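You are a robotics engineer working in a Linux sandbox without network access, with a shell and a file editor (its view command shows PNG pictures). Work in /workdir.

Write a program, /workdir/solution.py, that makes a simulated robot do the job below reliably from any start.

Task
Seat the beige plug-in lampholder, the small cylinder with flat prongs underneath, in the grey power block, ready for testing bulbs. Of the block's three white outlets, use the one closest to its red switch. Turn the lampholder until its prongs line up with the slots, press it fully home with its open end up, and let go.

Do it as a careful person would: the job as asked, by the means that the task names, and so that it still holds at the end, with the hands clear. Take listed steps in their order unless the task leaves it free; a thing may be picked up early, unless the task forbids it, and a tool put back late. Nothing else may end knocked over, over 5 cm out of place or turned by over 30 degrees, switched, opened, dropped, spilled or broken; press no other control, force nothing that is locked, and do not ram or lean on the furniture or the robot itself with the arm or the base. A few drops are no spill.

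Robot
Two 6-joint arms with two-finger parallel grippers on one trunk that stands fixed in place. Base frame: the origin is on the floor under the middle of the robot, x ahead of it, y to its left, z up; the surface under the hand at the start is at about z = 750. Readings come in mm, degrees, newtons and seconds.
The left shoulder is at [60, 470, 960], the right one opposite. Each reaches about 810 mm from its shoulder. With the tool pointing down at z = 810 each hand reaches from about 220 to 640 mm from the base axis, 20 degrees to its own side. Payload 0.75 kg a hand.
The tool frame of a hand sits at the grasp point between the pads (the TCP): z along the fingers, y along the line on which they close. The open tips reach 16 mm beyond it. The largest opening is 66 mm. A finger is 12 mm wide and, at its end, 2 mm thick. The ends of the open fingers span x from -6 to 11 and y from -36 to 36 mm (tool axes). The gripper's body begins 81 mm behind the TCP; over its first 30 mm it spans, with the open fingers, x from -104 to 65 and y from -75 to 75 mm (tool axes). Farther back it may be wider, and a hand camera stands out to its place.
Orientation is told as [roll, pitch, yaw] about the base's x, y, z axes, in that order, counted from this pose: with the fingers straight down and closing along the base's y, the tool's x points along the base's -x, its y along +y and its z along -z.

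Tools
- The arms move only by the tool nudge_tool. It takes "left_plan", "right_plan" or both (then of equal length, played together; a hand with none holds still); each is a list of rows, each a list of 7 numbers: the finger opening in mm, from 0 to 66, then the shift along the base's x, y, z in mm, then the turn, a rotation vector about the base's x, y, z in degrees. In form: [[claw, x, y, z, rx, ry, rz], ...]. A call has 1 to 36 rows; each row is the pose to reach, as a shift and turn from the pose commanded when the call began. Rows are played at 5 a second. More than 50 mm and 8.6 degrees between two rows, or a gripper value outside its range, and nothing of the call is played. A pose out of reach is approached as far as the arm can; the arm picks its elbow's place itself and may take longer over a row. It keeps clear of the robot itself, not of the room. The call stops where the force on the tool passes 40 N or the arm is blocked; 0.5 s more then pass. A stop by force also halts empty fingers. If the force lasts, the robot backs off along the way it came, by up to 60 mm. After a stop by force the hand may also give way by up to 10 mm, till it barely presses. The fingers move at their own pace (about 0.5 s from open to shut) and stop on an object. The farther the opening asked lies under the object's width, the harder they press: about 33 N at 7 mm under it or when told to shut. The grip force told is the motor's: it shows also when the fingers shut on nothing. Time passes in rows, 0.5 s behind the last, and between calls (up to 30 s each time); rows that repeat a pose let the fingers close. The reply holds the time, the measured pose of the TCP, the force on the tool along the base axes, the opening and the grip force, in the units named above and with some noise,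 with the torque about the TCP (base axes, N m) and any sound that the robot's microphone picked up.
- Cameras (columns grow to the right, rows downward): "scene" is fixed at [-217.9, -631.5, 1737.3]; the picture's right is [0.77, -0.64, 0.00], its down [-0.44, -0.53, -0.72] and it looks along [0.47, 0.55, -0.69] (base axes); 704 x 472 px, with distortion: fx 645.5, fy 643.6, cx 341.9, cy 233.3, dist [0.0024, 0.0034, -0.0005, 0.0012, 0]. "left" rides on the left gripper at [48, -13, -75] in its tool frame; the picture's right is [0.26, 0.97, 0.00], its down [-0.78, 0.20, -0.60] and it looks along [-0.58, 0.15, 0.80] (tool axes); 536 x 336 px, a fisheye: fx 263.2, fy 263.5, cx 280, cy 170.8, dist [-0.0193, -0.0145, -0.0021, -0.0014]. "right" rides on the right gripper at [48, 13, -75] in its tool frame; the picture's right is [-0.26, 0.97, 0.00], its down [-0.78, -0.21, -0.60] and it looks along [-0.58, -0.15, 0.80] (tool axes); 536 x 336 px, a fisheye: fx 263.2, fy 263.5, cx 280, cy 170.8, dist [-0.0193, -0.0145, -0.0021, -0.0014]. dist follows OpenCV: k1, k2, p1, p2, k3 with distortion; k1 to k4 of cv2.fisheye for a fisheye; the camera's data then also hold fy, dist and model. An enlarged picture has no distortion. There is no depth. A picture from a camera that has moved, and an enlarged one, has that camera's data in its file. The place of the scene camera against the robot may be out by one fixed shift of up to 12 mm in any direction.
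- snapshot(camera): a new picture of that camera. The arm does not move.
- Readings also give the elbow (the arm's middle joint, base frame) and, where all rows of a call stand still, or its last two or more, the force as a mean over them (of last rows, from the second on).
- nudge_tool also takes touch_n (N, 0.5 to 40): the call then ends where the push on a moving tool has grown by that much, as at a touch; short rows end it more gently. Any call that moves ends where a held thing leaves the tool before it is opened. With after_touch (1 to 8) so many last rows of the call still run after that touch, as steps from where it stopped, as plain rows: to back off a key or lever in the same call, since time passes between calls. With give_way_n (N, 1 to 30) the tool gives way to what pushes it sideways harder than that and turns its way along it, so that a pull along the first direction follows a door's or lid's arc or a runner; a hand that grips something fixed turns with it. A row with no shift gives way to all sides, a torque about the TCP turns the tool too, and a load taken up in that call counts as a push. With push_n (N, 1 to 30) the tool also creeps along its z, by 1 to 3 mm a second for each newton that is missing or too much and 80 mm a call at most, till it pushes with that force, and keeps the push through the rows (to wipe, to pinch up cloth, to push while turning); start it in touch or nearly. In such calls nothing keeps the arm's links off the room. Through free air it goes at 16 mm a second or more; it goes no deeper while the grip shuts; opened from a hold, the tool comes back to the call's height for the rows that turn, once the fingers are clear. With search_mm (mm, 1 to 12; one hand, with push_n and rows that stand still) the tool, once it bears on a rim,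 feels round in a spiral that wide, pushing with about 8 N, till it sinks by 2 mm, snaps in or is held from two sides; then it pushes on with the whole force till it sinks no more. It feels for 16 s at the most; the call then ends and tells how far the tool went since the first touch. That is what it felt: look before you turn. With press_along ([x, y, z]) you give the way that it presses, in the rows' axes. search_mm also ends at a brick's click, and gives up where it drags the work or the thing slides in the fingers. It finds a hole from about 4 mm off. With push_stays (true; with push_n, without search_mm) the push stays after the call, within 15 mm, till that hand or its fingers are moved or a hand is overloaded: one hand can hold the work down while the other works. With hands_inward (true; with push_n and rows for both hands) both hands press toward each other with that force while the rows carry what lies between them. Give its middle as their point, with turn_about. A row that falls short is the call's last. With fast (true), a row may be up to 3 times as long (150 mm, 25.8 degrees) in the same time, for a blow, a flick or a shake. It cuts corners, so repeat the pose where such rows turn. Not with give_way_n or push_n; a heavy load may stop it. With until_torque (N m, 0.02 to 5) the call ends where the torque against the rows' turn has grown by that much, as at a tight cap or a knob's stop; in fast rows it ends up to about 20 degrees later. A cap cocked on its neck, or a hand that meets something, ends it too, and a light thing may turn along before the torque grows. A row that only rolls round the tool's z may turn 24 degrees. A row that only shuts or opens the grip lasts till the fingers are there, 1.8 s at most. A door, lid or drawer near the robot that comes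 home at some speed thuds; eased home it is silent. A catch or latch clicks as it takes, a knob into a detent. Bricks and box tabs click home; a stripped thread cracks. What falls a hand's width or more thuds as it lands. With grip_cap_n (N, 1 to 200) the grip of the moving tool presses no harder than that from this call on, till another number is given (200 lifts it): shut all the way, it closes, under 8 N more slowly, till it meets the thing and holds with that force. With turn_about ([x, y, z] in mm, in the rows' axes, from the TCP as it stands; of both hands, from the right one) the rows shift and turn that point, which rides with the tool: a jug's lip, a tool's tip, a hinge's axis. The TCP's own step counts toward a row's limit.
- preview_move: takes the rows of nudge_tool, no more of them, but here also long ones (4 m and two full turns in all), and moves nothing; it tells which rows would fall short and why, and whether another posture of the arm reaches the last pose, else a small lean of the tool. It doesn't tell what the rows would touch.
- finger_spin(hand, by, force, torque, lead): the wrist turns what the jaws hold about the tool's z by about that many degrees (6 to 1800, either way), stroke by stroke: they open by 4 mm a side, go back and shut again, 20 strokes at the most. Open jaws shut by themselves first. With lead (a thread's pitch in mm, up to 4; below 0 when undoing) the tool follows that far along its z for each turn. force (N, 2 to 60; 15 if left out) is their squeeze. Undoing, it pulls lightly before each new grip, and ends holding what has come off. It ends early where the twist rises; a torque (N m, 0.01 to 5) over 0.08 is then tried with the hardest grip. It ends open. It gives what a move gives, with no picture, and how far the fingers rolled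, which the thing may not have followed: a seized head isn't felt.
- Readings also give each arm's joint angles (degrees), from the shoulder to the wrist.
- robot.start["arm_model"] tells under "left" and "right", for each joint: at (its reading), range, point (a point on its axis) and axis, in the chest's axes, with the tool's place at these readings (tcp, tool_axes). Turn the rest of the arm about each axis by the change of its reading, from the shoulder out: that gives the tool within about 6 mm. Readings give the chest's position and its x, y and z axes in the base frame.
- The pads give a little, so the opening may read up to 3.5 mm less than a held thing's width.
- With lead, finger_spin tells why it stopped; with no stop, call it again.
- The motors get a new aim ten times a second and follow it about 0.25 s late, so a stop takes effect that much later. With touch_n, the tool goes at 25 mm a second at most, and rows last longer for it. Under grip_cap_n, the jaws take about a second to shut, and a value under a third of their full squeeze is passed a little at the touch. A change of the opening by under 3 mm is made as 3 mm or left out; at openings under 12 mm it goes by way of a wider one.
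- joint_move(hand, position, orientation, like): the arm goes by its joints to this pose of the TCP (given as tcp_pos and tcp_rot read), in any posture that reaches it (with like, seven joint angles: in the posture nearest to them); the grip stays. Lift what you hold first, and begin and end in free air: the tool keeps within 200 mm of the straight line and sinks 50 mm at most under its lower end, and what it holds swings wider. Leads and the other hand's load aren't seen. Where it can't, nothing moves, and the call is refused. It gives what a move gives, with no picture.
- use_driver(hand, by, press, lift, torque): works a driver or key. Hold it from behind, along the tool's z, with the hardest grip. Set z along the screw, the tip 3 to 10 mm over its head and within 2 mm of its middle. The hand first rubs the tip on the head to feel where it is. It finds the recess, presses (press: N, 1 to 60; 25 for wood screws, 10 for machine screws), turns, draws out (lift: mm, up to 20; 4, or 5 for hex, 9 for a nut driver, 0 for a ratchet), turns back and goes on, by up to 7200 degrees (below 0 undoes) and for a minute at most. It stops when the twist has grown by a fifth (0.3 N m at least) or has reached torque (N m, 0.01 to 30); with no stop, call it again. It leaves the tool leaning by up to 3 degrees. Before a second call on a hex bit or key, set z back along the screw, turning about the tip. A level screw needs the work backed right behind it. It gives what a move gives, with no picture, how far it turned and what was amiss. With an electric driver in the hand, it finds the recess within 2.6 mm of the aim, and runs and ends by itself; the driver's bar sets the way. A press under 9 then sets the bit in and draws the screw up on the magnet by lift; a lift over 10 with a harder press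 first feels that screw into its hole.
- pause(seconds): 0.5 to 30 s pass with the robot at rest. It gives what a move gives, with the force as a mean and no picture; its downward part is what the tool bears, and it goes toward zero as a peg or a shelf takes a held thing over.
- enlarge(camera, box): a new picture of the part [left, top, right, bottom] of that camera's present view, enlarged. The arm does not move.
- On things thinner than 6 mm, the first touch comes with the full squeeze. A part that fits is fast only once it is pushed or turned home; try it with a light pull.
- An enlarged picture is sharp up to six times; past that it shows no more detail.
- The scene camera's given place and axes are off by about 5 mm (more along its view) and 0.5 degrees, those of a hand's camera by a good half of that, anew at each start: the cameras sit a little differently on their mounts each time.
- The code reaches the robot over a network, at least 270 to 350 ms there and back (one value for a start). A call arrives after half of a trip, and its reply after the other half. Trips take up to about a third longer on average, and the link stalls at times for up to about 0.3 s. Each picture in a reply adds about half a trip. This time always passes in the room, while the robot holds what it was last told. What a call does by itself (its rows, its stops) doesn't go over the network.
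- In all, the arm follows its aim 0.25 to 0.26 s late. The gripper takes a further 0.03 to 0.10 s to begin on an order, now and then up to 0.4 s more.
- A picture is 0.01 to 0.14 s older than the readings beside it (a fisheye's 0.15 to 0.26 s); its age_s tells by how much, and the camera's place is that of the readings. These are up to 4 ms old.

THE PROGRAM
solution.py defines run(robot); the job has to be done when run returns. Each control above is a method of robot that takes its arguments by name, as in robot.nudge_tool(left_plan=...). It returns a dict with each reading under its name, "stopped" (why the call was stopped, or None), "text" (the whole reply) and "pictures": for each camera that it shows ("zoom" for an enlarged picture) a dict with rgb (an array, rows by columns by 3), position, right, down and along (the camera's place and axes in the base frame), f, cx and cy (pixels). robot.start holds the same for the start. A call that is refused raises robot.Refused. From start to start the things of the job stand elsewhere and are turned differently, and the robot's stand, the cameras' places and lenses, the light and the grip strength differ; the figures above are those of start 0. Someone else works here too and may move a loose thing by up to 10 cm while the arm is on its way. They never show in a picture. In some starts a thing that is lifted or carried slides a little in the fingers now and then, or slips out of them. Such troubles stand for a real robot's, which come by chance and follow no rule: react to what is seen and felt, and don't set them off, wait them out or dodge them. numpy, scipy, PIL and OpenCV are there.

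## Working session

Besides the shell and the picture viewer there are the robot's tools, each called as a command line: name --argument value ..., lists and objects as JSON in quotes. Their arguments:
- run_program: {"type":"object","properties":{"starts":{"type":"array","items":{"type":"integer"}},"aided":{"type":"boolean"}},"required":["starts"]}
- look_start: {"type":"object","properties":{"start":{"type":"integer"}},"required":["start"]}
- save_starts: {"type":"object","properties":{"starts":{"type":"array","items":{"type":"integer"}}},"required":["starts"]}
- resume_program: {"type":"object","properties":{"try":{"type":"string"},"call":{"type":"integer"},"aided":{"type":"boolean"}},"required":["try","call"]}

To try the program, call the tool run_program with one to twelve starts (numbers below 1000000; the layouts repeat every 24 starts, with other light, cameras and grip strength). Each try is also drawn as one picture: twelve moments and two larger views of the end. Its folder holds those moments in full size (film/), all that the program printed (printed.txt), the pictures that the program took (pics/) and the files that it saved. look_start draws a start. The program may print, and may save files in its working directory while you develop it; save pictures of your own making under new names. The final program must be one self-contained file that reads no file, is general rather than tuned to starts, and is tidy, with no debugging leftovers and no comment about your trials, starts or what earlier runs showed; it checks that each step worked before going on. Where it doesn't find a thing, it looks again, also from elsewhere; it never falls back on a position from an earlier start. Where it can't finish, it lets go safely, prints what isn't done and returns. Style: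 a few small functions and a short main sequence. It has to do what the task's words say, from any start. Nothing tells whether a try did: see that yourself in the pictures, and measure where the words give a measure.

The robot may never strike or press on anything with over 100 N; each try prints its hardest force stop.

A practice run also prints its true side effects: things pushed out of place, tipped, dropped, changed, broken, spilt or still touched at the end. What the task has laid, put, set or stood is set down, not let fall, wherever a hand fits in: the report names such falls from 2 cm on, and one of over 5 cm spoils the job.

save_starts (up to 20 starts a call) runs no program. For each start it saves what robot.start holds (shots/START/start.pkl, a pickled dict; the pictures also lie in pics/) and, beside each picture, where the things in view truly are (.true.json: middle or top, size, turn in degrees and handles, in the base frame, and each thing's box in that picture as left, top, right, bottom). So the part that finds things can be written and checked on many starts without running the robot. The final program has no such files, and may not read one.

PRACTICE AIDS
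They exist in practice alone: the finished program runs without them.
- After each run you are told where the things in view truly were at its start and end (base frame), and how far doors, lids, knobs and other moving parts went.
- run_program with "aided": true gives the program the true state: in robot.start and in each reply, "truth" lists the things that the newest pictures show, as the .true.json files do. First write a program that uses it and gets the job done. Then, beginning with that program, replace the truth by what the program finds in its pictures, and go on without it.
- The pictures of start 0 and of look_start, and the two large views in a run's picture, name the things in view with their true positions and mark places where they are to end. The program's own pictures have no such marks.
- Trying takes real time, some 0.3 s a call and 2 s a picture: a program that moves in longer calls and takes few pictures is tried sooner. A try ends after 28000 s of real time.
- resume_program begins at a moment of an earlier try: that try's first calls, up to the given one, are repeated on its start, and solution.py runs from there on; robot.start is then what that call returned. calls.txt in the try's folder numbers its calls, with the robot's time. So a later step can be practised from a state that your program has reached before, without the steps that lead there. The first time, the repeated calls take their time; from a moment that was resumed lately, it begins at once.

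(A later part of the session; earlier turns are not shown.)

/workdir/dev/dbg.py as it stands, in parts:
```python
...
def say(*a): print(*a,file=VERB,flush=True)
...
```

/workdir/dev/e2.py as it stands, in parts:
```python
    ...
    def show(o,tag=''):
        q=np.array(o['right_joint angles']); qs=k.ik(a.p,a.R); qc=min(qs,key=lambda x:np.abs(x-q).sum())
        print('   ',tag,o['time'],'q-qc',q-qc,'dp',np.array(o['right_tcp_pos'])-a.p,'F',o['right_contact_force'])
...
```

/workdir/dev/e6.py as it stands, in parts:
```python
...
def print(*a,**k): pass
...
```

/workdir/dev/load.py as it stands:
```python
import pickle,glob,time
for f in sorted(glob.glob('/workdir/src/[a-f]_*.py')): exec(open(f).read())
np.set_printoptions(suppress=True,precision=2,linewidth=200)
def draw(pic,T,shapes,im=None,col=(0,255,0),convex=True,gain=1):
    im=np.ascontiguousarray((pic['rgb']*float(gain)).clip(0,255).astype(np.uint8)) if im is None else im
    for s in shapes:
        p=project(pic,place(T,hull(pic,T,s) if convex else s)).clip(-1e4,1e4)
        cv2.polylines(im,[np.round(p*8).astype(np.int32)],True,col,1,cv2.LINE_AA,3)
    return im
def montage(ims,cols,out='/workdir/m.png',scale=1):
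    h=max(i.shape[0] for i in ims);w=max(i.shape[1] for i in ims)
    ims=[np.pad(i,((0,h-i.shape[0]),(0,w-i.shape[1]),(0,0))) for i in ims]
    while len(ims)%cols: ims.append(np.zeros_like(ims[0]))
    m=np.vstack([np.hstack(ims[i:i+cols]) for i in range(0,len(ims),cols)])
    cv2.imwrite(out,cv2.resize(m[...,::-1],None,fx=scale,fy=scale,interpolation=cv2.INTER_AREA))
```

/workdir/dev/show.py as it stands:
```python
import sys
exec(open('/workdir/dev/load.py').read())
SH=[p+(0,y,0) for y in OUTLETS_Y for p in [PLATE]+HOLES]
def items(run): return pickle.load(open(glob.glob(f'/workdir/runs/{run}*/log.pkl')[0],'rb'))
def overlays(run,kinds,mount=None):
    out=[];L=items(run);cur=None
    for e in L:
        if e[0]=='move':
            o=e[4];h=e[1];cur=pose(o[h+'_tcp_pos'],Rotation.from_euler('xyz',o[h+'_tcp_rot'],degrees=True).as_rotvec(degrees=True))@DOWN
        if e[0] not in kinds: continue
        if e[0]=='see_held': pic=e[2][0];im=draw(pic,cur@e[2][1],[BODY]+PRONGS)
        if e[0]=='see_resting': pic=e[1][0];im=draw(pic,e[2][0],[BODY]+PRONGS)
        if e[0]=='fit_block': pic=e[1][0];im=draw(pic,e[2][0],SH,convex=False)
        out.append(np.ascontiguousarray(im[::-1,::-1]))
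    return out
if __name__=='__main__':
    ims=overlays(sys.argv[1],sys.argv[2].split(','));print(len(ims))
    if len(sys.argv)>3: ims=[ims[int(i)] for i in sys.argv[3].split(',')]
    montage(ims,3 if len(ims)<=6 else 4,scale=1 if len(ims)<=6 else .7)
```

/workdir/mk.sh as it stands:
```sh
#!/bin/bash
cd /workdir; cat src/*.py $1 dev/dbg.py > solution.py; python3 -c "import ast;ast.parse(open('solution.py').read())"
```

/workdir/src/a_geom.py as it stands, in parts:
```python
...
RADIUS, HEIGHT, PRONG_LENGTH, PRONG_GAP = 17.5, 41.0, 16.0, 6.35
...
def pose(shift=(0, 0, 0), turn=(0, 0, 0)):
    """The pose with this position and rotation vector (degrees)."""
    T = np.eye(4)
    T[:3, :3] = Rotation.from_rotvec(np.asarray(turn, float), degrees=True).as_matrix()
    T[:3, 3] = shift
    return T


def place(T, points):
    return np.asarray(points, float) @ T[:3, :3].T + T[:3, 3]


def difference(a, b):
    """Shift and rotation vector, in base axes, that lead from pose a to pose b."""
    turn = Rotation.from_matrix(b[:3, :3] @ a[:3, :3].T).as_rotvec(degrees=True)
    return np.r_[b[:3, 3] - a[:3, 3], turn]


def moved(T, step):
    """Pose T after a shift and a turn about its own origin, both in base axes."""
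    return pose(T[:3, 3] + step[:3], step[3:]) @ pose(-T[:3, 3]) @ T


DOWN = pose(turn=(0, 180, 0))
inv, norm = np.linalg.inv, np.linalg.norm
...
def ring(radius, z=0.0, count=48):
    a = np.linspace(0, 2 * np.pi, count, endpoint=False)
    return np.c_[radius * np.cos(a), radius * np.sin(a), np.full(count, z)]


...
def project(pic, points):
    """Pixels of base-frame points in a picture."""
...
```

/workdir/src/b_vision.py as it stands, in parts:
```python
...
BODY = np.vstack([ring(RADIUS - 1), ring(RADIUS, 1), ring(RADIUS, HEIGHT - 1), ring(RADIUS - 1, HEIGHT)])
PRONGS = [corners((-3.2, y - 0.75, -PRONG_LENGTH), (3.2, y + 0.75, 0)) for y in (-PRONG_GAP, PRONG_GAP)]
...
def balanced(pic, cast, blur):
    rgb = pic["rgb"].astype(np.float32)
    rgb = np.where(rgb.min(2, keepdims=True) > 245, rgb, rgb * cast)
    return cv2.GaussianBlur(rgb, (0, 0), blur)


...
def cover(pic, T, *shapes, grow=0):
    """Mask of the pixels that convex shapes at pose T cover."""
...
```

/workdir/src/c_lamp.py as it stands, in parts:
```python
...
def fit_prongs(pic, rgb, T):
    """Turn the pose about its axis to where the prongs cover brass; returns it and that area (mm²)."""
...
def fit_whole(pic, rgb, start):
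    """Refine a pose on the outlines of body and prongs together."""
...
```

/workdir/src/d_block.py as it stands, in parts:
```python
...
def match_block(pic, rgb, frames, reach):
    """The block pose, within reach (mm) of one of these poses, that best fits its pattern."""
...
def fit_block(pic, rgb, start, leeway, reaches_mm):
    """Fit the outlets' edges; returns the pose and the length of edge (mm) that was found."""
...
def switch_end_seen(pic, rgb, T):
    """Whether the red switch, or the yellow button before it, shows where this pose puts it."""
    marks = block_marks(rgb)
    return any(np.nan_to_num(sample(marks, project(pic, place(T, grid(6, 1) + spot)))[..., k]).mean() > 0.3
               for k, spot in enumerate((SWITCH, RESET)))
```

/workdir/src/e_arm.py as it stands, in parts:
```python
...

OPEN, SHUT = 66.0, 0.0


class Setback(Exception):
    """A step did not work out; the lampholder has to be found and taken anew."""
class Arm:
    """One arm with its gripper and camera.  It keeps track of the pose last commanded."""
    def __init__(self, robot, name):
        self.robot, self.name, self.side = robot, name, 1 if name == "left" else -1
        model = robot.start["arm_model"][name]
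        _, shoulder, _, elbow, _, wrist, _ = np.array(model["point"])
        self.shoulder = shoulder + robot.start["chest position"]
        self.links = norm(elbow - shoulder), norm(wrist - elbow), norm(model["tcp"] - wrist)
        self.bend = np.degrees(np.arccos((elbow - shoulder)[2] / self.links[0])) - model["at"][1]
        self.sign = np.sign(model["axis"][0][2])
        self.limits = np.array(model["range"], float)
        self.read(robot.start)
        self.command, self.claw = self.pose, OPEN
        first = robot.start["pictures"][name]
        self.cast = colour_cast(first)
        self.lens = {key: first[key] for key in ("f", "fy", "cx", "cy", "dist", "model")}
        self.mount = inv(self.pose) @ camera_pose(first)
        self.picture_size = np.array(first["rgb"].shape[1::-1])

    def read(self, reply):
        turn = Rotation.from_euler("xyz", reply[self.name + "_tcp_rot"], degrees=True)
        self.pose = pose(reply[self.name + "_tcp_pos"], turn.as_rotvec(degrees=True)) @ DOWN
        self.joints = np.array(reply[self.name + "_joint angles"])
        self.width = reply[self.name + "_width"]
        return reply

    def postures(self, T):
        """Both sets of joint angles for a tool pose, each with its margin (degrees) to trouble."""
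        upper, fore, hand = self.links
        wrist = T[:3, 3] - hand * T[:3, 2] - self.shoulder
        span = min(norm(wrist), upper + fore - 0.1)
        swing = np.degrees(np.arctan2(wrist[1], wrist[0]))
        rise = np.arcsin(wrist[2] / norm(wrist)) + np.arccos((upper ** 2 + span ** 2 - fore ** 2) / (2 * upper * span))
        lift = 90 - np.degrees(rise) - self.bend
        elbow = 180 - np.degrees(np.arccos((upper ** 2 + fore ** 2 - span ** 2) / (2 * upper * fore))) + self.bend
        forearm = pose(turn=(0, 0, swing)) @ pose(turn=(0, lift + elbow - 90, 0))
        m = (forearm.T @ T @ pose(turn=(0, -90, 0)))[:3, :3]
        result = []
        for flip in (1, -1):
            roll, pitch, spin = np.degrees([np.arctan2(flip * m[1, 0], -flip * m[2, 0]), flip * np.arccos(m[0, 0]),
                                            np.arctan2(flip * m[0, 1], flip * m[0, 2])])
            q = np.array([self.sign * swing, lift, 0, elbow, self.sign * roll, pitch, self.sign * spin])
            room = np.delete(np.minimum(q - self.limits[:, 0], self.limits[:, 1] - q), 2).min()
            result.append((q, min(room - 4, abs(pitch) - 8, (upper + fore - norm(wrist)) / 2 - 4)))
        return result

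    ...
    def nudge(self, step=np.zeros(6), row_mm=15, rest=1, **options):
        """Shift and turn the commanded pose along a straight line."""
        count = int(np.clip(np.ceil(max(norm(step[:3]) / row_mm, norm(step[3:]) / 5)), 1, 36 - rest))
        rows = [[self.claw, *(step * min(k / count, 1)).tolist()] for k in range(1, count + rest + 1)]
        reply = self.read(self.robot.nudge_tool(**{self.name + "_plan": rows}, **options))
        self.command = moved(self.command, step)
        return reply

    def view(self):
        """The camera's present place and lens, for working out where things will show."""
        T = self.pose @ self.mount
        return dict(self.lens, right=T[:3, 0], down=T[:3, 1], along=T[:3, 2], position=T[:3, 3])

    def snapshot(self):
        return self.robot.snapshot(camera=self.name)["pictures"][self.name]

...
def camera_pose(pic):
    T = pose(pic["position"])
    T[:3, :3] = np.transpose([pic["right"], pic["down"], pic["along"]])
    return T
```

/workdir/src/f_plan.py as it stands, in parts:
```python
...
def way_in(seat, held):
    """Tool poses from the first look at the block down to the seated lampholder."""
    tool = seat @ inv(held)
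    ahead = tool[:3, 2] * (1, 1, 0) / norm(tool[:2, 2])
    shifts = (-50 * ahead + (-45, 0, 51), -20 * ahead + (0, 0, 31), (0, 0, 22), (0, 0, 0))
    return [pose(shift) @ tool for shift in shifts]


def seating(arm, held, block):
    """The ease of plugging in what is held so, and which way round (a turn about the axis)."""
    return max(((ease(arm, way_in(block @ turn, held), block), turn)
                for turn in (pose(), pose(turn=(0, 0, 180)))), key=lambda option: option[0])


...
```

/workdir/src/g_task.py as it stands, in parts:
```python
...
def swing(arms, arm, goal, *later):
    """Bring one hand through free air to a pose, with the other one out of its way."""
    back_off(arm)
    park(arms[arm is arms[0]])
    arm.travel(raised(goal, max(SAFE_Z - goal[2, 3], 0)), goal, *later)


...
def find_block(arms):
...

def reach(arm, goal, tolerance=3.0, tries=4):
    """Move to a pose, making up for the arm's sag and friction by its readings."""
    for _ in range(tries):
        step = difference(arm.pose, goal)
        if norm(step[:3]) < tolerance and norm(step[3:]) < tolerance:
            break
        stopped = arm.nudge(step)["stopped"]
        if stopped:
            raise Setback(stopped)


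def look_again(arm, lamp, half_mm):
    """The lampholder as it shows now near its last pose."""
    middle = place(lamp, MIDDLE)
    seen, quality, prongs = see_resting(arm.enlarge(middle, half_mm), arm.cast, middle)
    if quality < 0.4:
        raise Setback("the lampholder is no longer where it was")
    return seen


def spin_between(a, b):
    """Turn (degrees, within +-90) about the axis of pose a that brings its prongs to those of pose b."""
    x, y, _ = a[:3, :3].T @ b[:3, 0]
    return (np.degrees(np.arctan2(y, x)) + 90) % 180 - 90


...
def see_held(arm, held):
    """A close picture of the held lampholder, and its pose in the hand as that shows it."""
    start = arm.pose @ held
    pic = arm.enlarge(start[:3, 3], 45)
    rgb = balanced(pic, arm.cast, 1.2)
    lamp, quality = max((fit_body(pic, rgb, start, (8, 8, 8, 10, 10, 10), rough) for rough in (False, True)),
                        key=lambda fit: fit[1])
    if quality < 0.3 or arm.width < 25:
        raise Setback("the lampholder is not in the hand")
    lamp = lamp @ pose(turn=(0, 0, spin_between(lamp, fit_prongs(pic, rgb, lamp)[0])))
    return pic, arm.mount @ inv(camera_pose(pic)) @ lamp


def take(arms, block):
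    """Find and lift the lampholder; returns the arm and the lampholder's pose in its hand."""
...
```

View /workdir/m.png

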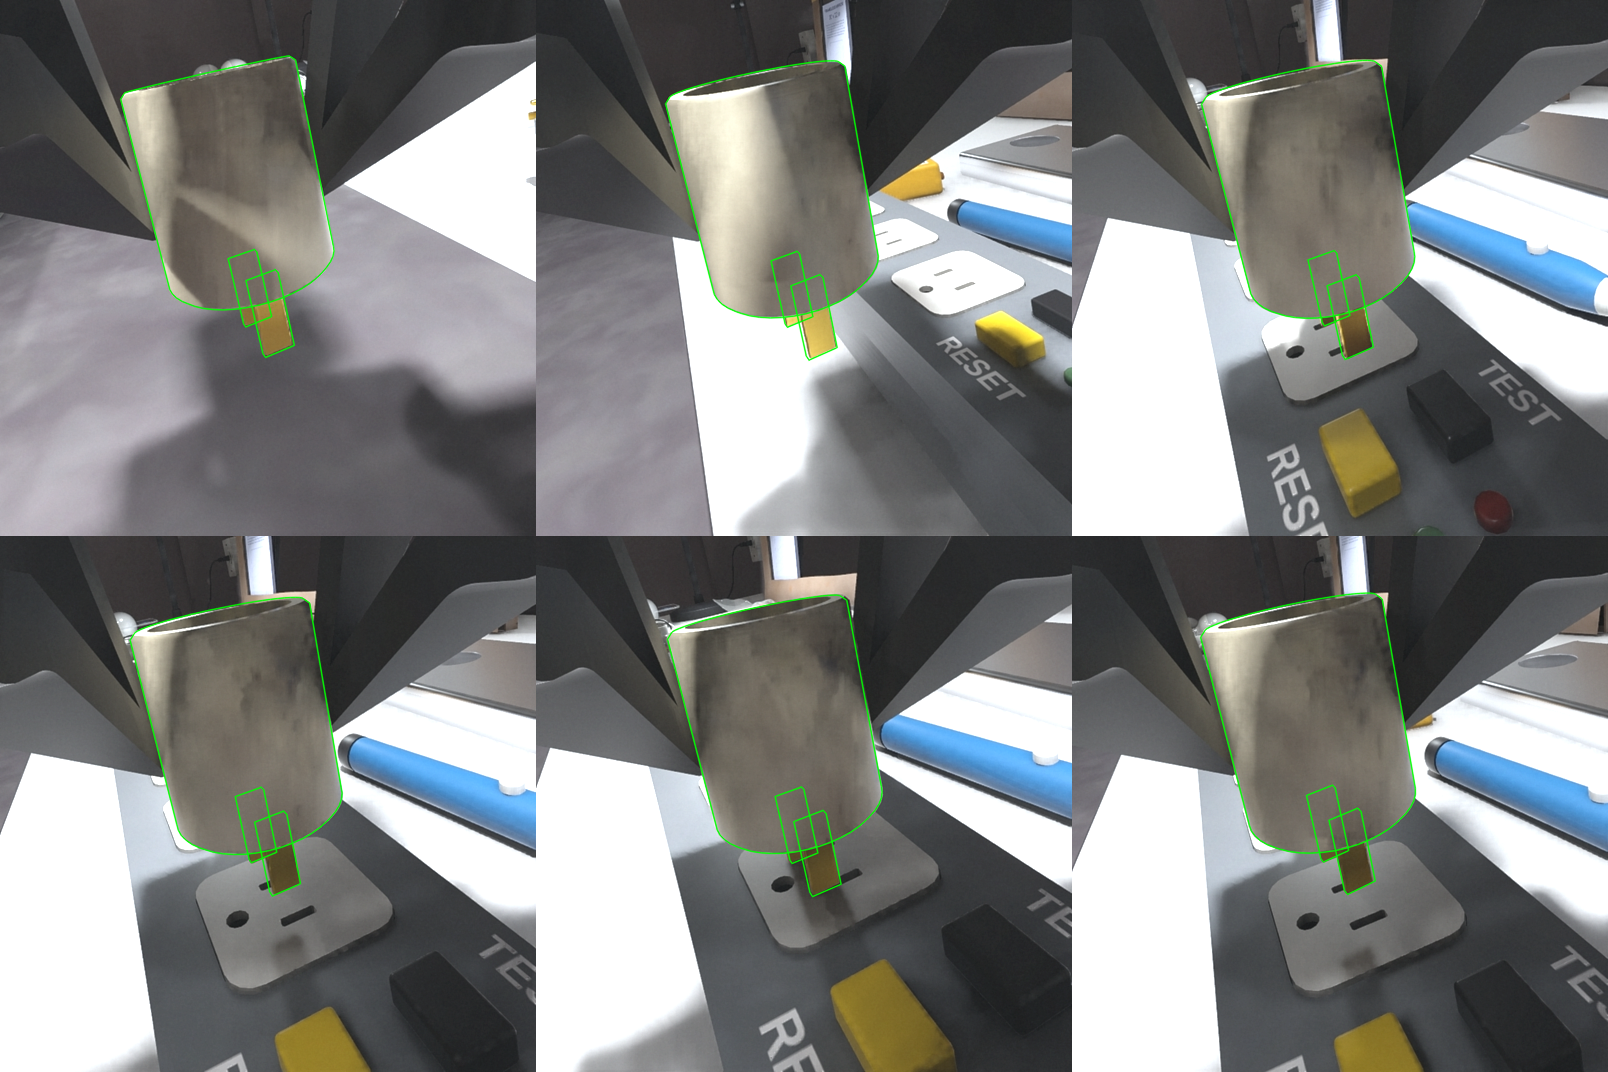

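```bash
cd /workdir && cat > dev/lag.py <<'EOF'
exec(open('/workdir/dev/show.py').read().split('if __name__')[0])
import sys
class R: pass
def lags(run):
    r=R();r.start=pickle.load(open('/workdir/shots/7/start.pkl','rb'))
    A={h:Arm(r,h) for h in ('left','right')};prev={}
    for e in items(run):
        if e[0]!='move': continue
        _,h,n,k,o=e;a=A[h];a.read(o)
        if n=='joint_move': a.command=pose(k['position'],Rotation.from_euler('xyz',k['orientation'],degrees=True).as_rotvec(degrees=True))@DOWN
        elif n=='nudge_tool': a.command=moved(a.command,np.array(k[h+'_plan'][-1][1:]))
        near=lambda T:np.delete(min((q for q,_ in a.postures(T)),key=lambda q:abs(q-a.joints).sum()),2)
        qc,qm=near(a.command),near(a.pose)
        if h in prev: yield h,n,o['time'],qm,qm-prev[h][1],qc-prev[h][0],qc-qm,o
        prev[h]=qc,qm
if __name__=='__main__':
    np.set_printoptions(precision=1,formatter={'float':lambda x:f'{x:5.1f}' if abs(x)>9.9 else f'{x:5.2f}'})
    for h,n,t,q,dm,dc,lag,o in lags(sys.argv[1]): print(h[0],n[0],t,'dq',dm,'lag',lag)
EOF
python3 dev/lag.py 014 | tail -34
```

```text
r n 14.9 dq [-0.09  2.87  0.12  1.53 -0.83 -1.57] lag [-0.00 -0.05 -0.23  0.38 -0.15 -0.14]
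r n 16.1 dq [-0.01  0.06 -0.06 -0.17  0.30  0.61] lag [ 0.18 -0.41 -0.65 -0.09  0.13  0.13]
r n 17.3 dq [ 0.03 -0.00 -0.48 -0.61  0.07  0.25] lag [ 0.33 -0.76 -0.59  0.03  0.32  0.16]
r n 20.6 dq [ 2.23  7.70 -8.16  1.19  1.41  0.26] lag [ 0.18 -0.13 -0.78  0.21  0.28  0.33]
r n 21.8 dq [ 0.05  0.72 -0.57 -0.06  0.24  0.78] lag [ 0.03 -0.27 -0.44  0.39  0.02 -0.11]
r n 24.9 dq [-2.78 -6.27  2.73 -8.77 -1.31  8.16] lag [-0.05 -2.49  0.28  0.21 -0.03  0.18]
r n 26.6 dq [-0.06 -9.36 -1.56 -14.3 -1.11  18.4] lag [ 0.01 -2.19 -0.78  0.14 -0.41  0.14]
r j 27.8 dq [ 2.41 -2.50  3.51 -4.68  6.73  7.04] lag [ 0.18 -2.20  0.15 -0.23  0.30  0.68]
r n 29.6 dq [ 0.22  5.00  2.96  18.6  2.57 -21.3] lag [ 0.15 -0.07  0.34  1.29  0.14 -1.00]
r n 31.0 dq [ 0.05  2.42  0.18  1.69 -0.09 -1.81] lag [ 0.07 -0.13 -0.08  0.54  0.01 -0.28]
r n 34.2 dq [ 3.47  7.59 -6.15  3.71  1.92 -1.13] lag [ 0.06 -0.05 -0.60  0.57 -0.04 -0.22]
r n 35.4 dq [ 0.01  0.15 -0.44  0.50  0.01  0.04] lag [ 0.04 -0.11 -0.70  0.06 -0.10 -0.14]
r n 37.9 dq [ 2.64  4.80 -5.25  2.03  1.20 -0.27] lag [ 0.19 -0.13 -0.69  0.38  0.24 -0.45]
r n 40.1 dq [ 2.45  3.07 -5.06 -3.63  2.70  5.20] lag [ 0.16 -0.10 -0.71 -0.02  0.12  0.34]
r n 42.1 dq [ 0.01  0.24  0.20  5.24 -0.94 -4.72] lag [-0.23 -0.15  0.16  0.35 -0.60 -0.15]
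r n 43.4 dq [-0.42 -0.01  0.98  0.31 -0.67 -0.37] lag [-0.21 -0.18  0.03  0.31 -0.66 -0.20]
r n 45.4 dq [-0.09  0.01  0.23  0.47 -0.22 -0.39] lag [-0.12 -0.19 -0.20 -0.16 -0.44  0.19]
r n 47.4 dq [-0.08 -7.45 -0.05 -20.0 -0.20  22.2] lag [-0.04 -2.53 -0.44 -0.27 -0.35  0.50]
r n 49.8 dq [-1.94 -8.12  2.00 -10.7 -3.03  10.6] lag [-0.05 -2.41 -0.13 -0.29 -0.34  0.61]
r n 51.0 dq [-0.01 -2.42 -0.70 -6.21 -1.56  7.24] lag [-0.04 -2.44 -0.84 -0.02 -0.37  0.26]
r j 52.4 dq [-17.3  12.1 -19.0 -5.26 -14.7 -3.22] lag [-0.25 -0.17 -0.85  0.33 -0.34 -0.28]
r n 54.1 dq [-0.40  4.60  0.20  5.84  2.21 -8.41] lag [-0.10 -0.26  0.19  0.81  0.39 -0.56]
r n 55.4 dq [ 0.00  0.06  1.23  1.25  1.20 -1.23] lag [ 0.04 -0.32 -0.12  0.06 -0.07  0.38]
r n 58.8 dq [ 0.31  12.4 -21.8 -13.0 -3.06  17.4] lag [ 0.18 -0.27 -1.08 -0.23 -0.49  0.62]
r n 60.1 dq [ 0.15  0.09 -1.26 -0.92 -0.69  1.04] lag [ 0.17 -0.32 -0.82  0.36 -0.27 -0.12]
r n 62.2 dq [ 1.93  3.89 -5.76 -1.27 -0.27  3.20] lag [ 0.20 -0.39 -0.71  0.35 -0.00  0.16]
r n 64.0 dq [ 0.45  0.01  0.51 -0.57  1.45  2.09] lag [ 0.29 -1.26  0.10 -0.21  0.48  0.40]
r n 65.4 dq [ 0.12 -0.09  0.70 -0.22  0.71  0.09] lag [ 0.24 -2.01  0.15 -0.53  0.20  0.59]
r n 66.6 dq [ 0.12 -0.14  0.01 -0.88  0.02  0.89] lag [ 0.07 -2.58  0.13  0.04 -0.12 -0.10]
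r n 67.8 dq [-0.00 -0.04  0.06  0.10 -0.30 -0.52] lag [-0.10 -3.10  0.04  0.50 -0.13 -0.25]
r n 69.9 dq [-1.43 -0.05 -1.50  4.18 -4.09 -6.27] lag [-0.08 -1.70 -1.03  0.20 -0.24  0.07]
r n 71.2 dq [ 0.01  0.07 -1.08 -0.14 -0.20  0.06] lag [-0.03 -0.57 -0.78 -0.18 -0.04  0.21]
r n 72.6 dq [-0.01  0.94 -0.01 -0.72 -0.00 -0.04] lag [ 0.03 -0.38 -0.54  0.14  0.17  0.44]
r n 73.8 dq [-0.00  0.19  0.02  0.04  0.07  0.20] lag [ 0.10 -0.33 -0.40  0.39  0.29  0.51]
```

```bash
cd /workdir && python3 - <<'EOF'
s=open('/workdir/src/e_arm.py').read()
s=s.replace('''    def postures(self, T):''','''    def tool_pose(self, q):
        upper, fore, hand = self.links
        return (pose(self.shoulder, (0, 0, self.sign * q[0])) @ pose(turn=(0, q[1] + self.bend, 0))
                @ pose((0, 0, upper), (0, q[3] - self.bend - 90, 0)) @ pose((fore, 0, 0), (self.sign * q[4], 0, 0))
                @ pose(turn=(0, q[5], 0)) @ pose((hand, 0, 0), (self.sign * q[6], 0, 0)) @ pose(turn=(0, 90, 0)))

    def postures(self, T):''')
open('/workdir/src/e_arm.py','w').write(s)
EOF
cat > t.py <<'EOF'
exec(open('dev/lag.py').read().split("if __name__=='__main__'")[0])
r=R();r.start=pickle.load(open('/workdir/shots/7/start.pkl','rb'));a=Arm(r,'right')
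print(difference(a.pose,a.tool_pose(a.postures(a.pose)[0][0])))
def J(a,q):
    T=a.tool_pose(q);return np.array([difference(T,a.tool_pose(q+.01*e))/.01*np.r_[[180/np.pi/1000]*3,1,1,1] for e in np.delete(np.eye(7),2,0)]).T
X=[];Y=[];Q=[]
for h,n,t,q,dm,dc,lag,o in lags('014'):
    if h!='right' or t<13: continue
    X.append(lag);Q.append(q);Y.append(J(a,np.insert(q,2,0)).T@np.r_[o['right_contact_force'],o['right_moment']])
X=np.array(X);Y=np.array(Y)
for j in range(6):
    c=np.polyfit(X[:,j],Y[:,j],1);print(j,'Nm/deg',c,'Nm/rad',round(c[0]*57.3,1),'res',np.std(Y[:,j]-np.polyval(c,X[:,j])).round(3),'range',Y[:,j].min().round(2),Y[:,j].max().round(2))
print(Y[-14:])
EOF
python3 t.py
```

```text
[-0. -0.  0.  0. -0. -0.]
0 Nm/deg [-0.79  0.37] Nm/rad -45.1 res 1.371 range -2.6 3.29
1 Nm/deg [-1.83 -1.7 ] Nm/rad -104.8 res 1.332 range -3.08 4.95
2 Nm/deg [-6.77 -1.76] Nm/rad -388.0 res 1.11 range -5.28 4.9
3 Nm/deg [ 0.15 -0.17] Nm/rad 8.3 res 0.557 range -0.95 0.68
4 Nm/deg [ 0.22 -0.37] Nm/rad 12.4 res 1.921 range -3.82 3.85
5 Nm/deg [ 0.04 -0.  ] Nm/rad 2.0 res 0.065 range -0.13 0.12
[[ 2.    0.49  4.7  -0.85 -2.61  0.12]
 [ 0.38 -3.04 -2.4   0.66 -0.24 -0.06]
 [-0.82 -2.28 -2.23  0.45  0.21 -0.07]
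 [ 1.99  0.17  4.6  -0.66 -3.19  0.07]
 [ 2.34  0.4   4.88 -0.66 -3.41  0.08]
 [ 2.39  0.39  4.64 -0.59 -3.52  0.02]
 [-1.64 -1.97 -2.98  0.54  1.47  0.04]
 [-2.6  -1.41 -5.28  0.68  3.5  -0.08]
 [-1.85  1.4  -2.67  0.3   2.92  0.02]
 [-1.79  2.38 -3.3   0.27  3.85 -0.02]
 [ 1.36  2.88  3.95 -0.95 -1.81 -0.05]
 [ 3.29  0.68  4.9  -0.61 -3.82  0.06]
 [ 2.01 -0.49  2.84 -0.24 -2.87  0.04]
 [ 0.59 -1.91  0.62 -0.13 -1.6  -0.11]]
```

```bash
cd /workdir && python3 - <<'EOF'
s=open('/workdir/src/e_arm.py').read()
s=s.replace('''OPEN, SHUT = 66.0, 0.0
''','''OPEN, SHUT = 66.0, 0.0
# How far (degrees) each joint's aim has to lead it, turning backward and forward.
LEADS = np.array([(-0.2, -2.4, 0, -0.75, -0.25, -0.3, -0.3), (0.2, -0.2, 0, 0.15, 0.3, 0.2, 0.3)])
''')
s=s.replace('''        self.command, self.claw = self.pose, OPEN
''','''        self.command, self.claw, self.leads = self.pose, OPEN, LEADS.copy()
''')
s=s.replace('''    def view(self):''','''    def angles(self, T):
        return min((q for q, _ in self.postures(T)), key=lambda q: norm(q - self.joints))

    def reach(self, goal, tolerance=3.0, tries=3):
        """Move to a pose, leading each joint by what its friction and sag take away."""
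        for _ in range(tries):
            error = difference(self.pose, goal)
            if max(norm(error[:3]), norm(error[3:])) < tolerance:
                break
            before, wanted = self.angles(self.pose), self.angles(goal)
            ways = (wanted > before).astype(int), np.arange(7)
            lead = np.where(abs(wanted - before) > 0.12, self.leads[ways], self.angles(self.command) - before)
            stopped = self.nudge(difference(self.command, self.tool_pose(wanted + lead)))["stopped"]
            if stopped:
                raise Setback(stopped)
            after = self.angles(self.pose)
            short = np.clip(wanted + lead - after - self.leads[ways], -0.6, 0.6)
            self.leads[ways] += 0.4 * short * (abs(wanted - before) > 0.12)

    def view(self):''')
open('/workdir/src/e_arm.py','w').write(s)
s=open('/workdir/src/g_task.py').read()
a=s.index('def reach(');b=s.index('def look_again')
s=s[:a]+s[b:]
s=s.replace('reach(arm, ','arm.reach(')
s=s.replace('''    lamp = lamp @ pose(turn=(0, 0, spin_between(lamp, fit_prongs(pic, rgb, lamp)[0])))
    return pic, arm.mount @ inv(camera_pose(pic)) @ lamp
''','''    lamp = lamp @ pose(turn=(0, 0, spin_between(lamp, fit_prongs(pic, rgb, lamp)[0])))
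    return pic, inv(arm.pose) @ fit_whole(pic, rgb, lamp)
''')
s+='''

# ---------------------------------------------------------------- plugging in

TIPS = pose((0, 0, -PRONG_LENGTH))


def around_held(arm, pic, held):
    """A picture with the held lampholder blanked out."""
    rgb = balanced(pic, arm.cast, 0.8)
    rgb[cover(pic, arm.pose @ held, BODY, *PRONGS, grow=4)] = np.nan
    return rgb


def recognise_block(arm, held, block):
    """Make sure of the outlet from the posture for plugging in."""
    pic = arm.snapshot()
    rgb, eye = around_held(arm, pic, held), np.asarray(pic["position"])
    tilts = itertools.product(range(-6, 7, 3), range(-6, 7, 3), (-6, 0, 6))
    rough = match_block(pic, rgb, [pose(eye, tilt) @ pose(-eye) @ block for tilt in tilts], 60)
    block, edges = fit_block(pic, rgb, rough, (30, 30, 30, 4, 4, 6), (8, 6, 4, 3, 2))
    if edges < 120 or not switch_end_seen(pic, rgb, block):
        raise Setback("the outlet is not where it was expected")
    return block


def see_both(arm, held, block):
    pic, held = see_held(arm, held)
    block, edges = fit_block(pic, around_held(arm, pic, held), block, (5, 5, 5, 1, 1, 1), (4, 3, 2, 1))
    return held, block
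'''
open('/workdir/src/g_task.py','w').write(s)
EOF
cat > dev/x1.py <<'EOF'

def run(robot):
    arms=[Arm(robot,h) for h in ('left','right')]
    block=find_block(arms)
    arm,held=take(arms,block)
    e,turn=seating(arm,held,block);say('seating',e)
    way=way_in(block@turn,held)
    swing(arms,arm,*way)
    arm.reach(way[0])
    pic,held=see_held(arm,held)
    block=recognise_block(arm,held,block)
    def rel():
        r=inv(block@turn)@arm.pose@held
        say('REL tips',place(r,(0,0,-16)),'rot',difference(pose(),r)[3:],'lag',arm.angles(arm.command)-arm.angles(arm.pose))
    arm.reach(way_in(block@turn,held)[1])
    held,block=see_both(arm,held,block);rel()
    for z in (26,20):
        arm.reach(block@turn@pose((0,0,z))@inv(held),1,1)
        held,block=see_both(arm,held,block);rel()
    arm.nudge(rest=2,push_n=20,search_mm=4,press_along=[0,0,-1])
    held,block=see_both(arm,held,block);rel()
EOF
./mk.sh dev/x1.py
```

```text
(no output)
```

run_program --starts '[7,19]' --aided true

```text
start 7: the program ran to its end; ended at 73 s after 42 calls; force stops 0; side effects: socket adapter is still touched; picture: runs/015_start7/film.png
truly, at the start (base frame, mm): plug-in lampholder middle [335.0, -16.0, 778.0], turned 94.0 degrees; right bench outlet middle [540.0, -45.0, 781.0], turned -90.0 degrees; reset button middle [530.0, -84.0, 792.0], slid to -0.0 (shut 0.0, open 3.0); power block switch middle [540.0, -142.0, 794.0], turned to -12.0 degrees (shut -12.0, open 12.0); dimmer knob middle [540.0, -213.0, 797.0], turned to 135.0 degrees (shut -135.0, open 135.0); test button middle [550.0, -84.0, 792.0], slid to -0.0 (shut 0.0, open 3.0); pliers middle [483.0, -249.0, 758.0], turned 88.0 degrees; insulating tape middle [550.0, -322.0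, 759.0], turned -90.0 degrees; cross screwdriver middle [645.0, -225.0, 765.0], turned -84.0 degrees; battery cap middle [625.0, 73.0, 759.0], turned 99.0 degrees; outlet tester middle [628.0, 159.0, 763.0], turned -107.0 degrees; voltage pen middle [635.0, 0.0, 759.0], turned 99.0 degrees
truly, at the end (base frame, mm): plug-in lampholder middle [540.0, -39.0, 819.0], turned 93.0 degrees; right bench outlet middle [540.0, -45.0, 781.0], turned -90.0 degrees; test button middle [550.0, -84.0, 792.0], slid to -0.0 (shut 0.0, open 3.0); reset button middle [530.0, -84.0, 792.0], slid to -0.0 (shut 0.0, open 3.0); power block switch middle [540.0, -142.0, 794.0], turned to -12.0 degrees (shut -12.0, open 12.0); voltage pen button middle [638.0, -14.0, 770.0], slid to -0.0 (shut 0.0, open 2.0); voltage pen middle [635.0, 0.0, 759.0], turned 99.0 degrees; battery cap middle [625.0, 73.0, 759.0], turned 99.0 degrees; dimmer knob middle [540.0, -213.0, 797.0], turned to 135.0 degrees (shut -135.0, open 135.0); cross screwdriver middle [645.0, -225.0, 765.0], turned -84.0 degrees; chrome cover plate middle [750.0, -80.0, 760.0], turned -90.0 degrees; outlet tester middle [628.0, 159.0, 763.0], turned -107.0 degrees; pliers middle [483.0, -249.0, 758.0], turned 88.0 degrees; insulating tape middle [550.0, -322.0, 759.0], turned -90.0 degrees; parts dish middle [890.0, 45.0, 771.0], turned -90.0 degrees; extension cord middle [492.0, 538.0, 754.0]
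truly, parts that move: reset button slides from 0 (shut) to 3 (open) mm: -0 at the start, -0 to -0 on the way, -0 at the end; power block switch turns from -12 (shut) to 12 (open) degrees: -12 at the start, -12 to -12 on the way, -12 at the end; dimmer knob turns from -135 (shut) to 135 (open) degrees: 135 at the start, 135 to 135 on the way, 135 at the end; test button slides from 0 (shut) to 3 (open) mm: -0 at the start, -0 to -0 on the way, -0 at the end; fourth lampholder turns from -2 (shut) to 2 (open) degrees: 0 at the start, 0 to 0 on the way, 0 at the end; voltage pen button slides from 0 (shut) to 2 (open) mm: -0 at the start, -0 to -0 on the way, -0 at the end

start 19: the program ran to its end; ended at 55 s after 39 calls; force stops 0; side effects: socket adapter is still touched; socket adapter does not stay where it was left; picture: runs/015_start19/film.png
truly, at the start (base frame, mm): plug-in lampholder middle [375.0, 40.0, 778.0], turned 106.0 degrees; right bench outlet middle [490.0, -95.0, 781.0], turned -90.0 degrees; reset button middle [480.0, -134.0, 792.0], slid to -0.0 (shut 0.0, open 3.0); power block switch middle [490.0, -192.0, 794.0], turned to -12.0 degrees (shut -12.0, open 12.0); dimmer knob middle [490.0, -263.0, 797.0], turned to 135.0 degrees (shut -135.0, open 135.0); test button middle [500.0, -134.0, 792.0], slid to -0.0 (shut 0.0, open 3.0); outlet tester middle [578.0, 109.0, 763.0], turned -107.0 degrees; battery cap middle [575.0, 23.0, 759.0], turned 99.0 degrees; pliers middle [433.0, -299.0, 758.0], turned 88.0 degrees; voltage pen middle [585.0, -50.0, 759.0], turned 99.0 degrees; fourth lampholder middle [529.0, 403.0, 767.0], turned to 0.0 degrees (shut -2.0, open 2.0); insulating tape middle [500.0, -372.0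, 759.0], turned -90.0 degrees; cross screwdriver middle [595.0, -275.0, 765.0], turned -84.0 degrees
truly, at the end (base frame, mm): plug-in lampholder middle [420.0, -146.0, 854.0], turned 89.0 degrees; right bench outlet middle [490.0, -95.0, 781.0], turned -90.0 degrees; reset button middle [480.0, -134.0, 792.0], slid to -0.0 (shut 0.0, open 3.0); power block switch middle [490.0, -192.0, 794.0], turned to -12.0 degrees (shut -12.0, open 12.0); test button middle [500.0, -134.0, 792.0], slid to -0.0 (shut 0.0, open 3.0); dimmer knob middle [490.0, -263.0, 797.0], turned to 135.0 degrees (shut -135.0, open 135.0); voltage pen button middle [588.0, -64.0, 770.0], slid to -0.0 (shut 0.0, open 2.0); voltage pen middle [585.0, -50.0, 759.0], turned 99.0 degrees; cross screwdriver middle [595.0, -275.0, 765.0], turned -84.0 degrees; insulating tape middle [500.0, -372.0, 759.0], turned -90.0 degrees; battery cap middle [575.0, 23.0, 759.0], turned 99.0 degrees; chrome cover plate middle [700.0, -130.0, 760.0], turned -90.0 degrees; fourth lampholder middle [529.0, 403.0, 767.0], turned to 0.0 degrees (shut -2.0, open 2.0); extension cord middle [442.0, 488.0, 754.0]; outlet tester middle [578.0, 109.0, 763.0], turned -107.0 degrees; neutral cord tail middle [431.0, 535.0, 753.0]
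truly, parts that move: reset button slides from 0 (shut) to 3 (open) mm: -0 at the start, -0 to -0 on the way, -0 at the end; power block switch turns from -12 (shut) to 12 (open) degrees: -12 at the start, -12 to -12 on the way, -12 at the end; dimmer knob turns from -135 (shut) to 135 (open) degrees: 135 at the start, 135 to 135 on the way, 135 at the end; test button slides from 0 (shut) to 3 (open) mm: -0 at the start, -0 to -0 on the way, -0 at the end; fourth lampholder turns from -2 (shut) to 2 (open) degrees: 0 at the start, 0 to 0 on the way, 0 at the end; voltage pen button slides from 0 (shut) to 2 (open) mm: -0 at the start, -0 to -0 on the way, -0 at the end
Traceback (most recent call last):
  File "solution.py", line 760, in run
    try: _run(Proxy(robot))
         ~~~~^^^^^^^^^^^^^^
  File "solution.py", line 705, in run
    block=recognise_block(arm,held,block)
  File "solution.py", line 687, in recognise_block
    raise Setback("the outlet is not where it was expected")
<run_path>.Setback: the outlet is not where it was expected
```

```bash
cd /workdir && v(){ sed -e 's/  */ /g' runs/$1*/verbose.txt | tail -$2 | cut -c1-${3:-170}; }; v 015_start7 22 700; echo; v 015_start19 8; python3 dev/show.py 015_start19 see_held,fit_block
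```

```text
 joint r 43.1 step None -> [477.6, -99.0, 907.5] [1.9, -44.1, 80.4] F [-14.7, -7.6, 0.2] w 34.2 
 nudge r 45.0 step [ 0. 0.8 -1.2 -46.4 0.1 -0.3 0. ] -> [480.5, -99.6, 865.9] [1.0, -44.4, 81.6] F [3.2, 2.3, 5.4] w 33.9 
see_held pic [[17.2 3.2 22.1] z[-68. 3. -74.] yaw166] truth ([471.0, -97.0, 847.0], 95.0, 1)
fit_block [[546.8 -47.6 795.2] z[ -1. -1. 100.] yaw87] 271 truth ([471.0, -97.0, 847.0], 95.0, 1)
 nudge r 48.6 step [ 0. 66.1 28.6 -9.2 -1.2 0.8 -4.8] -> [544.3, -72.8, 851.2] [2.3, -42.8, 75.8] F [-14.3, -9.4, 3.6] w 33.9 
 nudge r 49.8 step [ 0. 1.5 2.3 2.5 0.6 -0.8 0.1] -> [546.4, -71.5, 852.2] [1.7, -43.2, 76.3] F [-16.6, -10.2, 3.8] w 33.9 
see_held pic [[16.9 2.8 22.1] z[-66. 2. -75.] yaw166] truth ([537.0, -69.0, 833.0], 90.0, 1)
fit_block [[546.7 -44.2 795.5] z[ 0. -2. 100.] yaw88] 146 truth ([537.0, -69.0, 833.0], 90.0, 1)
REL tips [ -2.2 -23. 13.6] rot [ 0.5 -0.7 -0.3] lag [ 0. -0.4 0. -0.7 0.6 0.3 -0.3]
 nudge r 51.9 step [ 0. 0.9 22.8 -6.6 -1.1 1.3 0.6] -> [548.6, -49.7, 846.2] [2.7, -42.1, 75.9] F [-21.5, -12.2, 2.8] w 33.9 
see_held pic [[17.6 2.9 22.3] z[-69. 1. -72.] yaw170] truth ([539.0, -48.0, 826.0], 91.0, 2)
fit_block [[545.8 -43.6 795.1] z[ 0. -2. 100.] yaw88] 188 truth ([539.0, -48.0, 826.0], 91.0, 2)
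REL tips [-1. -3.7 7. ] rot [-2.9 1.2 -3.2] lag [ 0.1 -0.1 0. -1.2 0.1 -0.3 0.1]
 nudge r 53.7 step [ 0. 2.2 -0. -2.3 3. -1.6 3.2] -> [549.5, -47.9, 844.3] [1.4, -45.2, 80.2] F [-20.4, -11.1, 3.1] w 33.9 
see_held pic [[17. 2.7 22.8] z[-66. 2. -75.] yaw167] truth ([541.0, -45.0, 824.0], 94.0, 1)
fit_block [[546. -43.9 795.1] z[ 1. -3. 100.] yaw88] 195 truth ([541.0, -45.0, 824.0], 94.0, 1)
REL tips [1.1 1.8 5.1] rot [ 2. -1.1 2.6] lag [-0.1 -0.2 0. -0.9 0.6 -0.1 -0.3]
 nudge r 72.7 step [0. 0. 0. 0. 0. 0. 0.] {'push_n': 20, 'search_mm': 4, 'press_along': [0, 0, -1]} -> [549.9, -43.0, 837.1] [-0.1, -47.7, 79.9] F [15.3, 6.7, 12.8] w 33.9 
 TEXT time: 72.7 | left_tcp_pos: [349.5, 329.9, 1023.4] | left_tcp_rot: [0.3, 1.2, -20.0] | left_contact_force: [2.2, -1.9, -1.3] | left_mean force: [2.15, -1.1, -0.36] | left_moment: [0.0, 0.01, -0.02] | left_width: 66.0 | left_grip_force: 0.1 | left_joint angles: [25.9, -5.8, 0.0, 103.7, -0.1, 83.3, 5.8] | left_elbow: [86.1, 457.2, 1264.1] | right_tcp_pos: [549.9, -43.0, 837.1] | right_tcp_rot: [-0.1, -47.7, 79.9] | right_contact_force: [15.3, 6.7, 12.8] | right_mean force: [0.01, -0.5, 11.66] | right_moment: [-0.25, 0.25, 0.41] | right_width: 33.9 | right_grip_force: 28.3 | right_joint angles: [31.3, 51.4, 0.0, 64.1, -125.7, -43.
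see_held pic [[16.9 3. 20.3] z[-71. 3. -70.] yaw166] truth ([540.0, -39.0, 819.0], 93.0, 3)
fit_block [[546.2 -44.8 795. ] z[ 1. -2. 100.] yaw88] 202 truth ([540.0, -39.0, 819.0], 93.0, 3)
REL tips [ 1.8 6.4 -0.2] rot [ 0.6 -2.7 1.2] lag [-0.5 -0.3 0. -3.5 -4.6 -4.2 4.4]

 try: _run(Proxy(robot))
 ~~~~^^^^^^^^^^^^^^
 File "solution.py", line 705, in run
 block=recognise_block(arm,held,block)
 File "solution.py", line 687, in recognise_block
 raise Setback("the outlet is not where it was expected")
<run_path>.Setback: the outlet is not where it was expected

4
```

View /workdir/m.png

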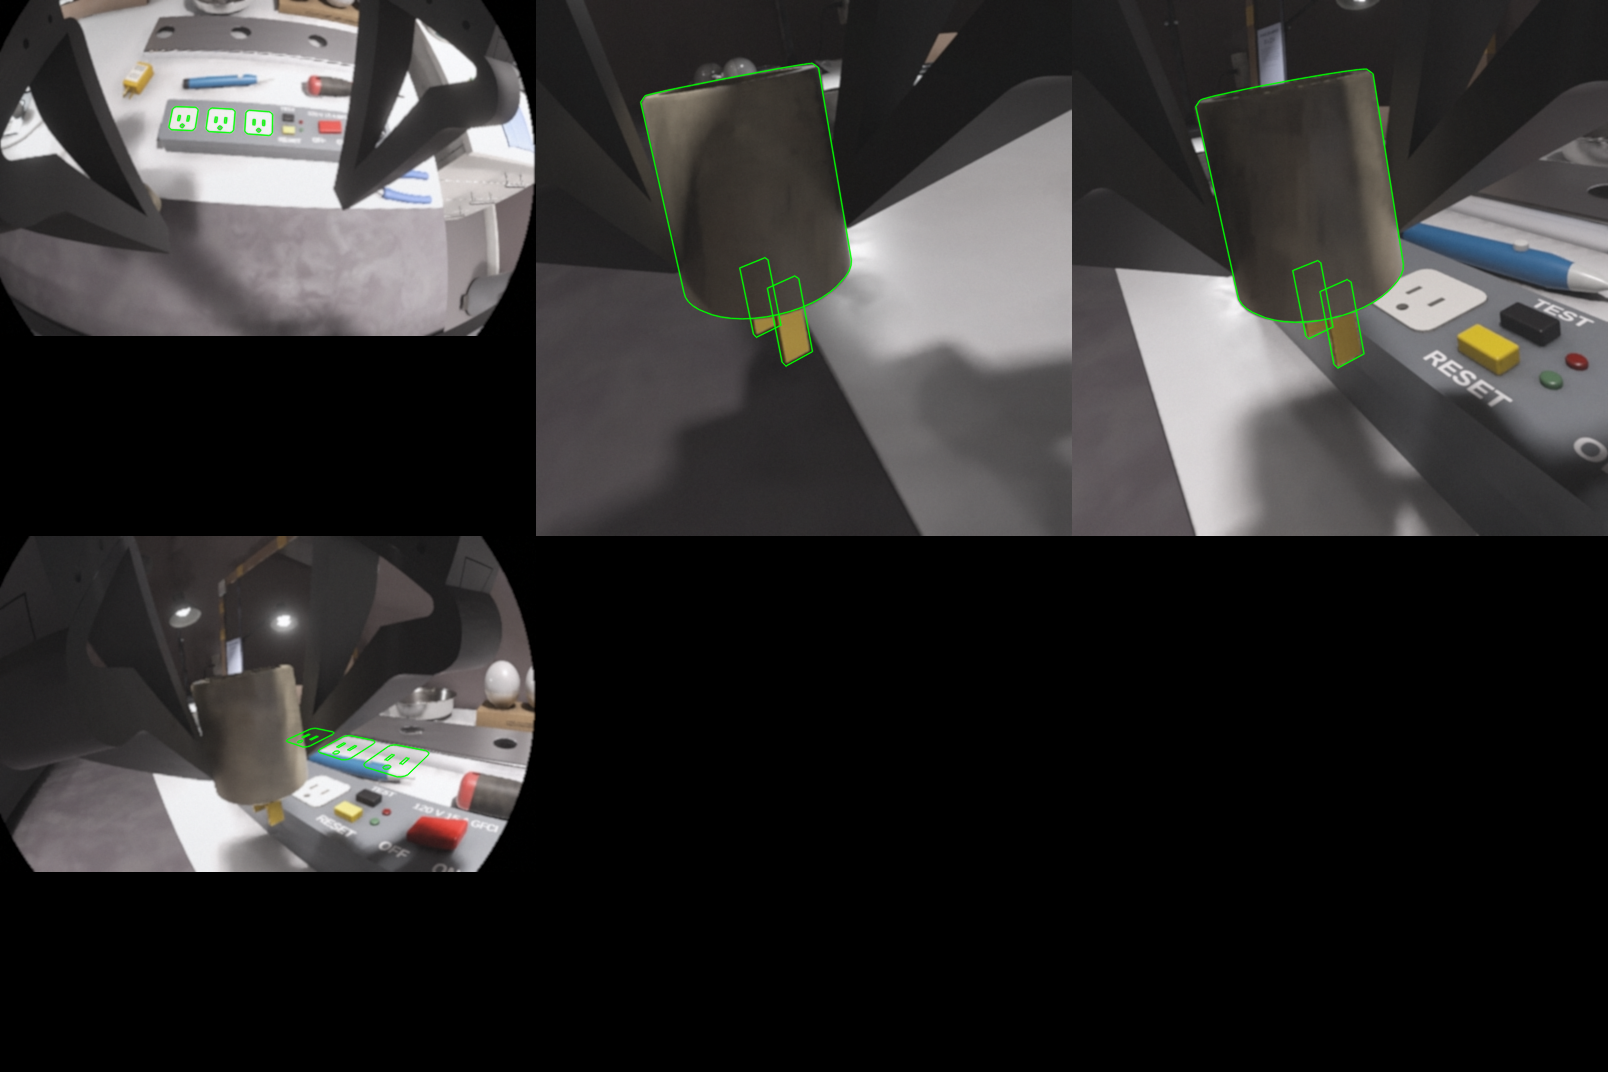

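```bash
cd /workdir && cat > t.py <<'EOF'
exec(open('dev/show.py').read().split('if __name__')[0])
ims=[]
for run,idx in (('015_start7',(2,3,4)),('015_start19',(1,))):
  k=-1
  for e in items(run):
    if e[0]=='move':
        o=e[4];h=e[1];cur=pose(o[h+'_tcp_pos'],Rotation.from_euler('xyz',o[h+'_tcp_rot'],degrees=True).as_rotvec(degrees=True))@DOWN
    if e[0]!='see_held': continue
    k+=1
    if k not in idx: continue
    pic=dict(e[2][0]);T=cur@e[2][1]
    pic['rgb']=cv2.resize(((pic['rgb'][370:500,190:440]/255.)**.6*255).astype(np.uint8),None,fx=3,fy=3,interpolation=cv2.INTER_CUBIC)
    pic['f']*=3;pic['cx']=(pic['cx']-190)*3+1;pic['cy']=(pic['cy']-370)*3+1
    if 'fy' in pic: pic['fy']*=3
    im=pic['rgb'].copy()
    for P in np.vstack([ring(16.5,41),ring(14,41),ring(17.5,40)]):
        u=project(pic,place(T,P));cv2.circle(im,(int(u[0]),int(u[1])),1,(0,255,0),-1)
    ims.append(np.ascontiguousarray(im[::-1,::-1]))
montage(ims,2)
EOF
python3 t.py
```

```text
(no output)
```

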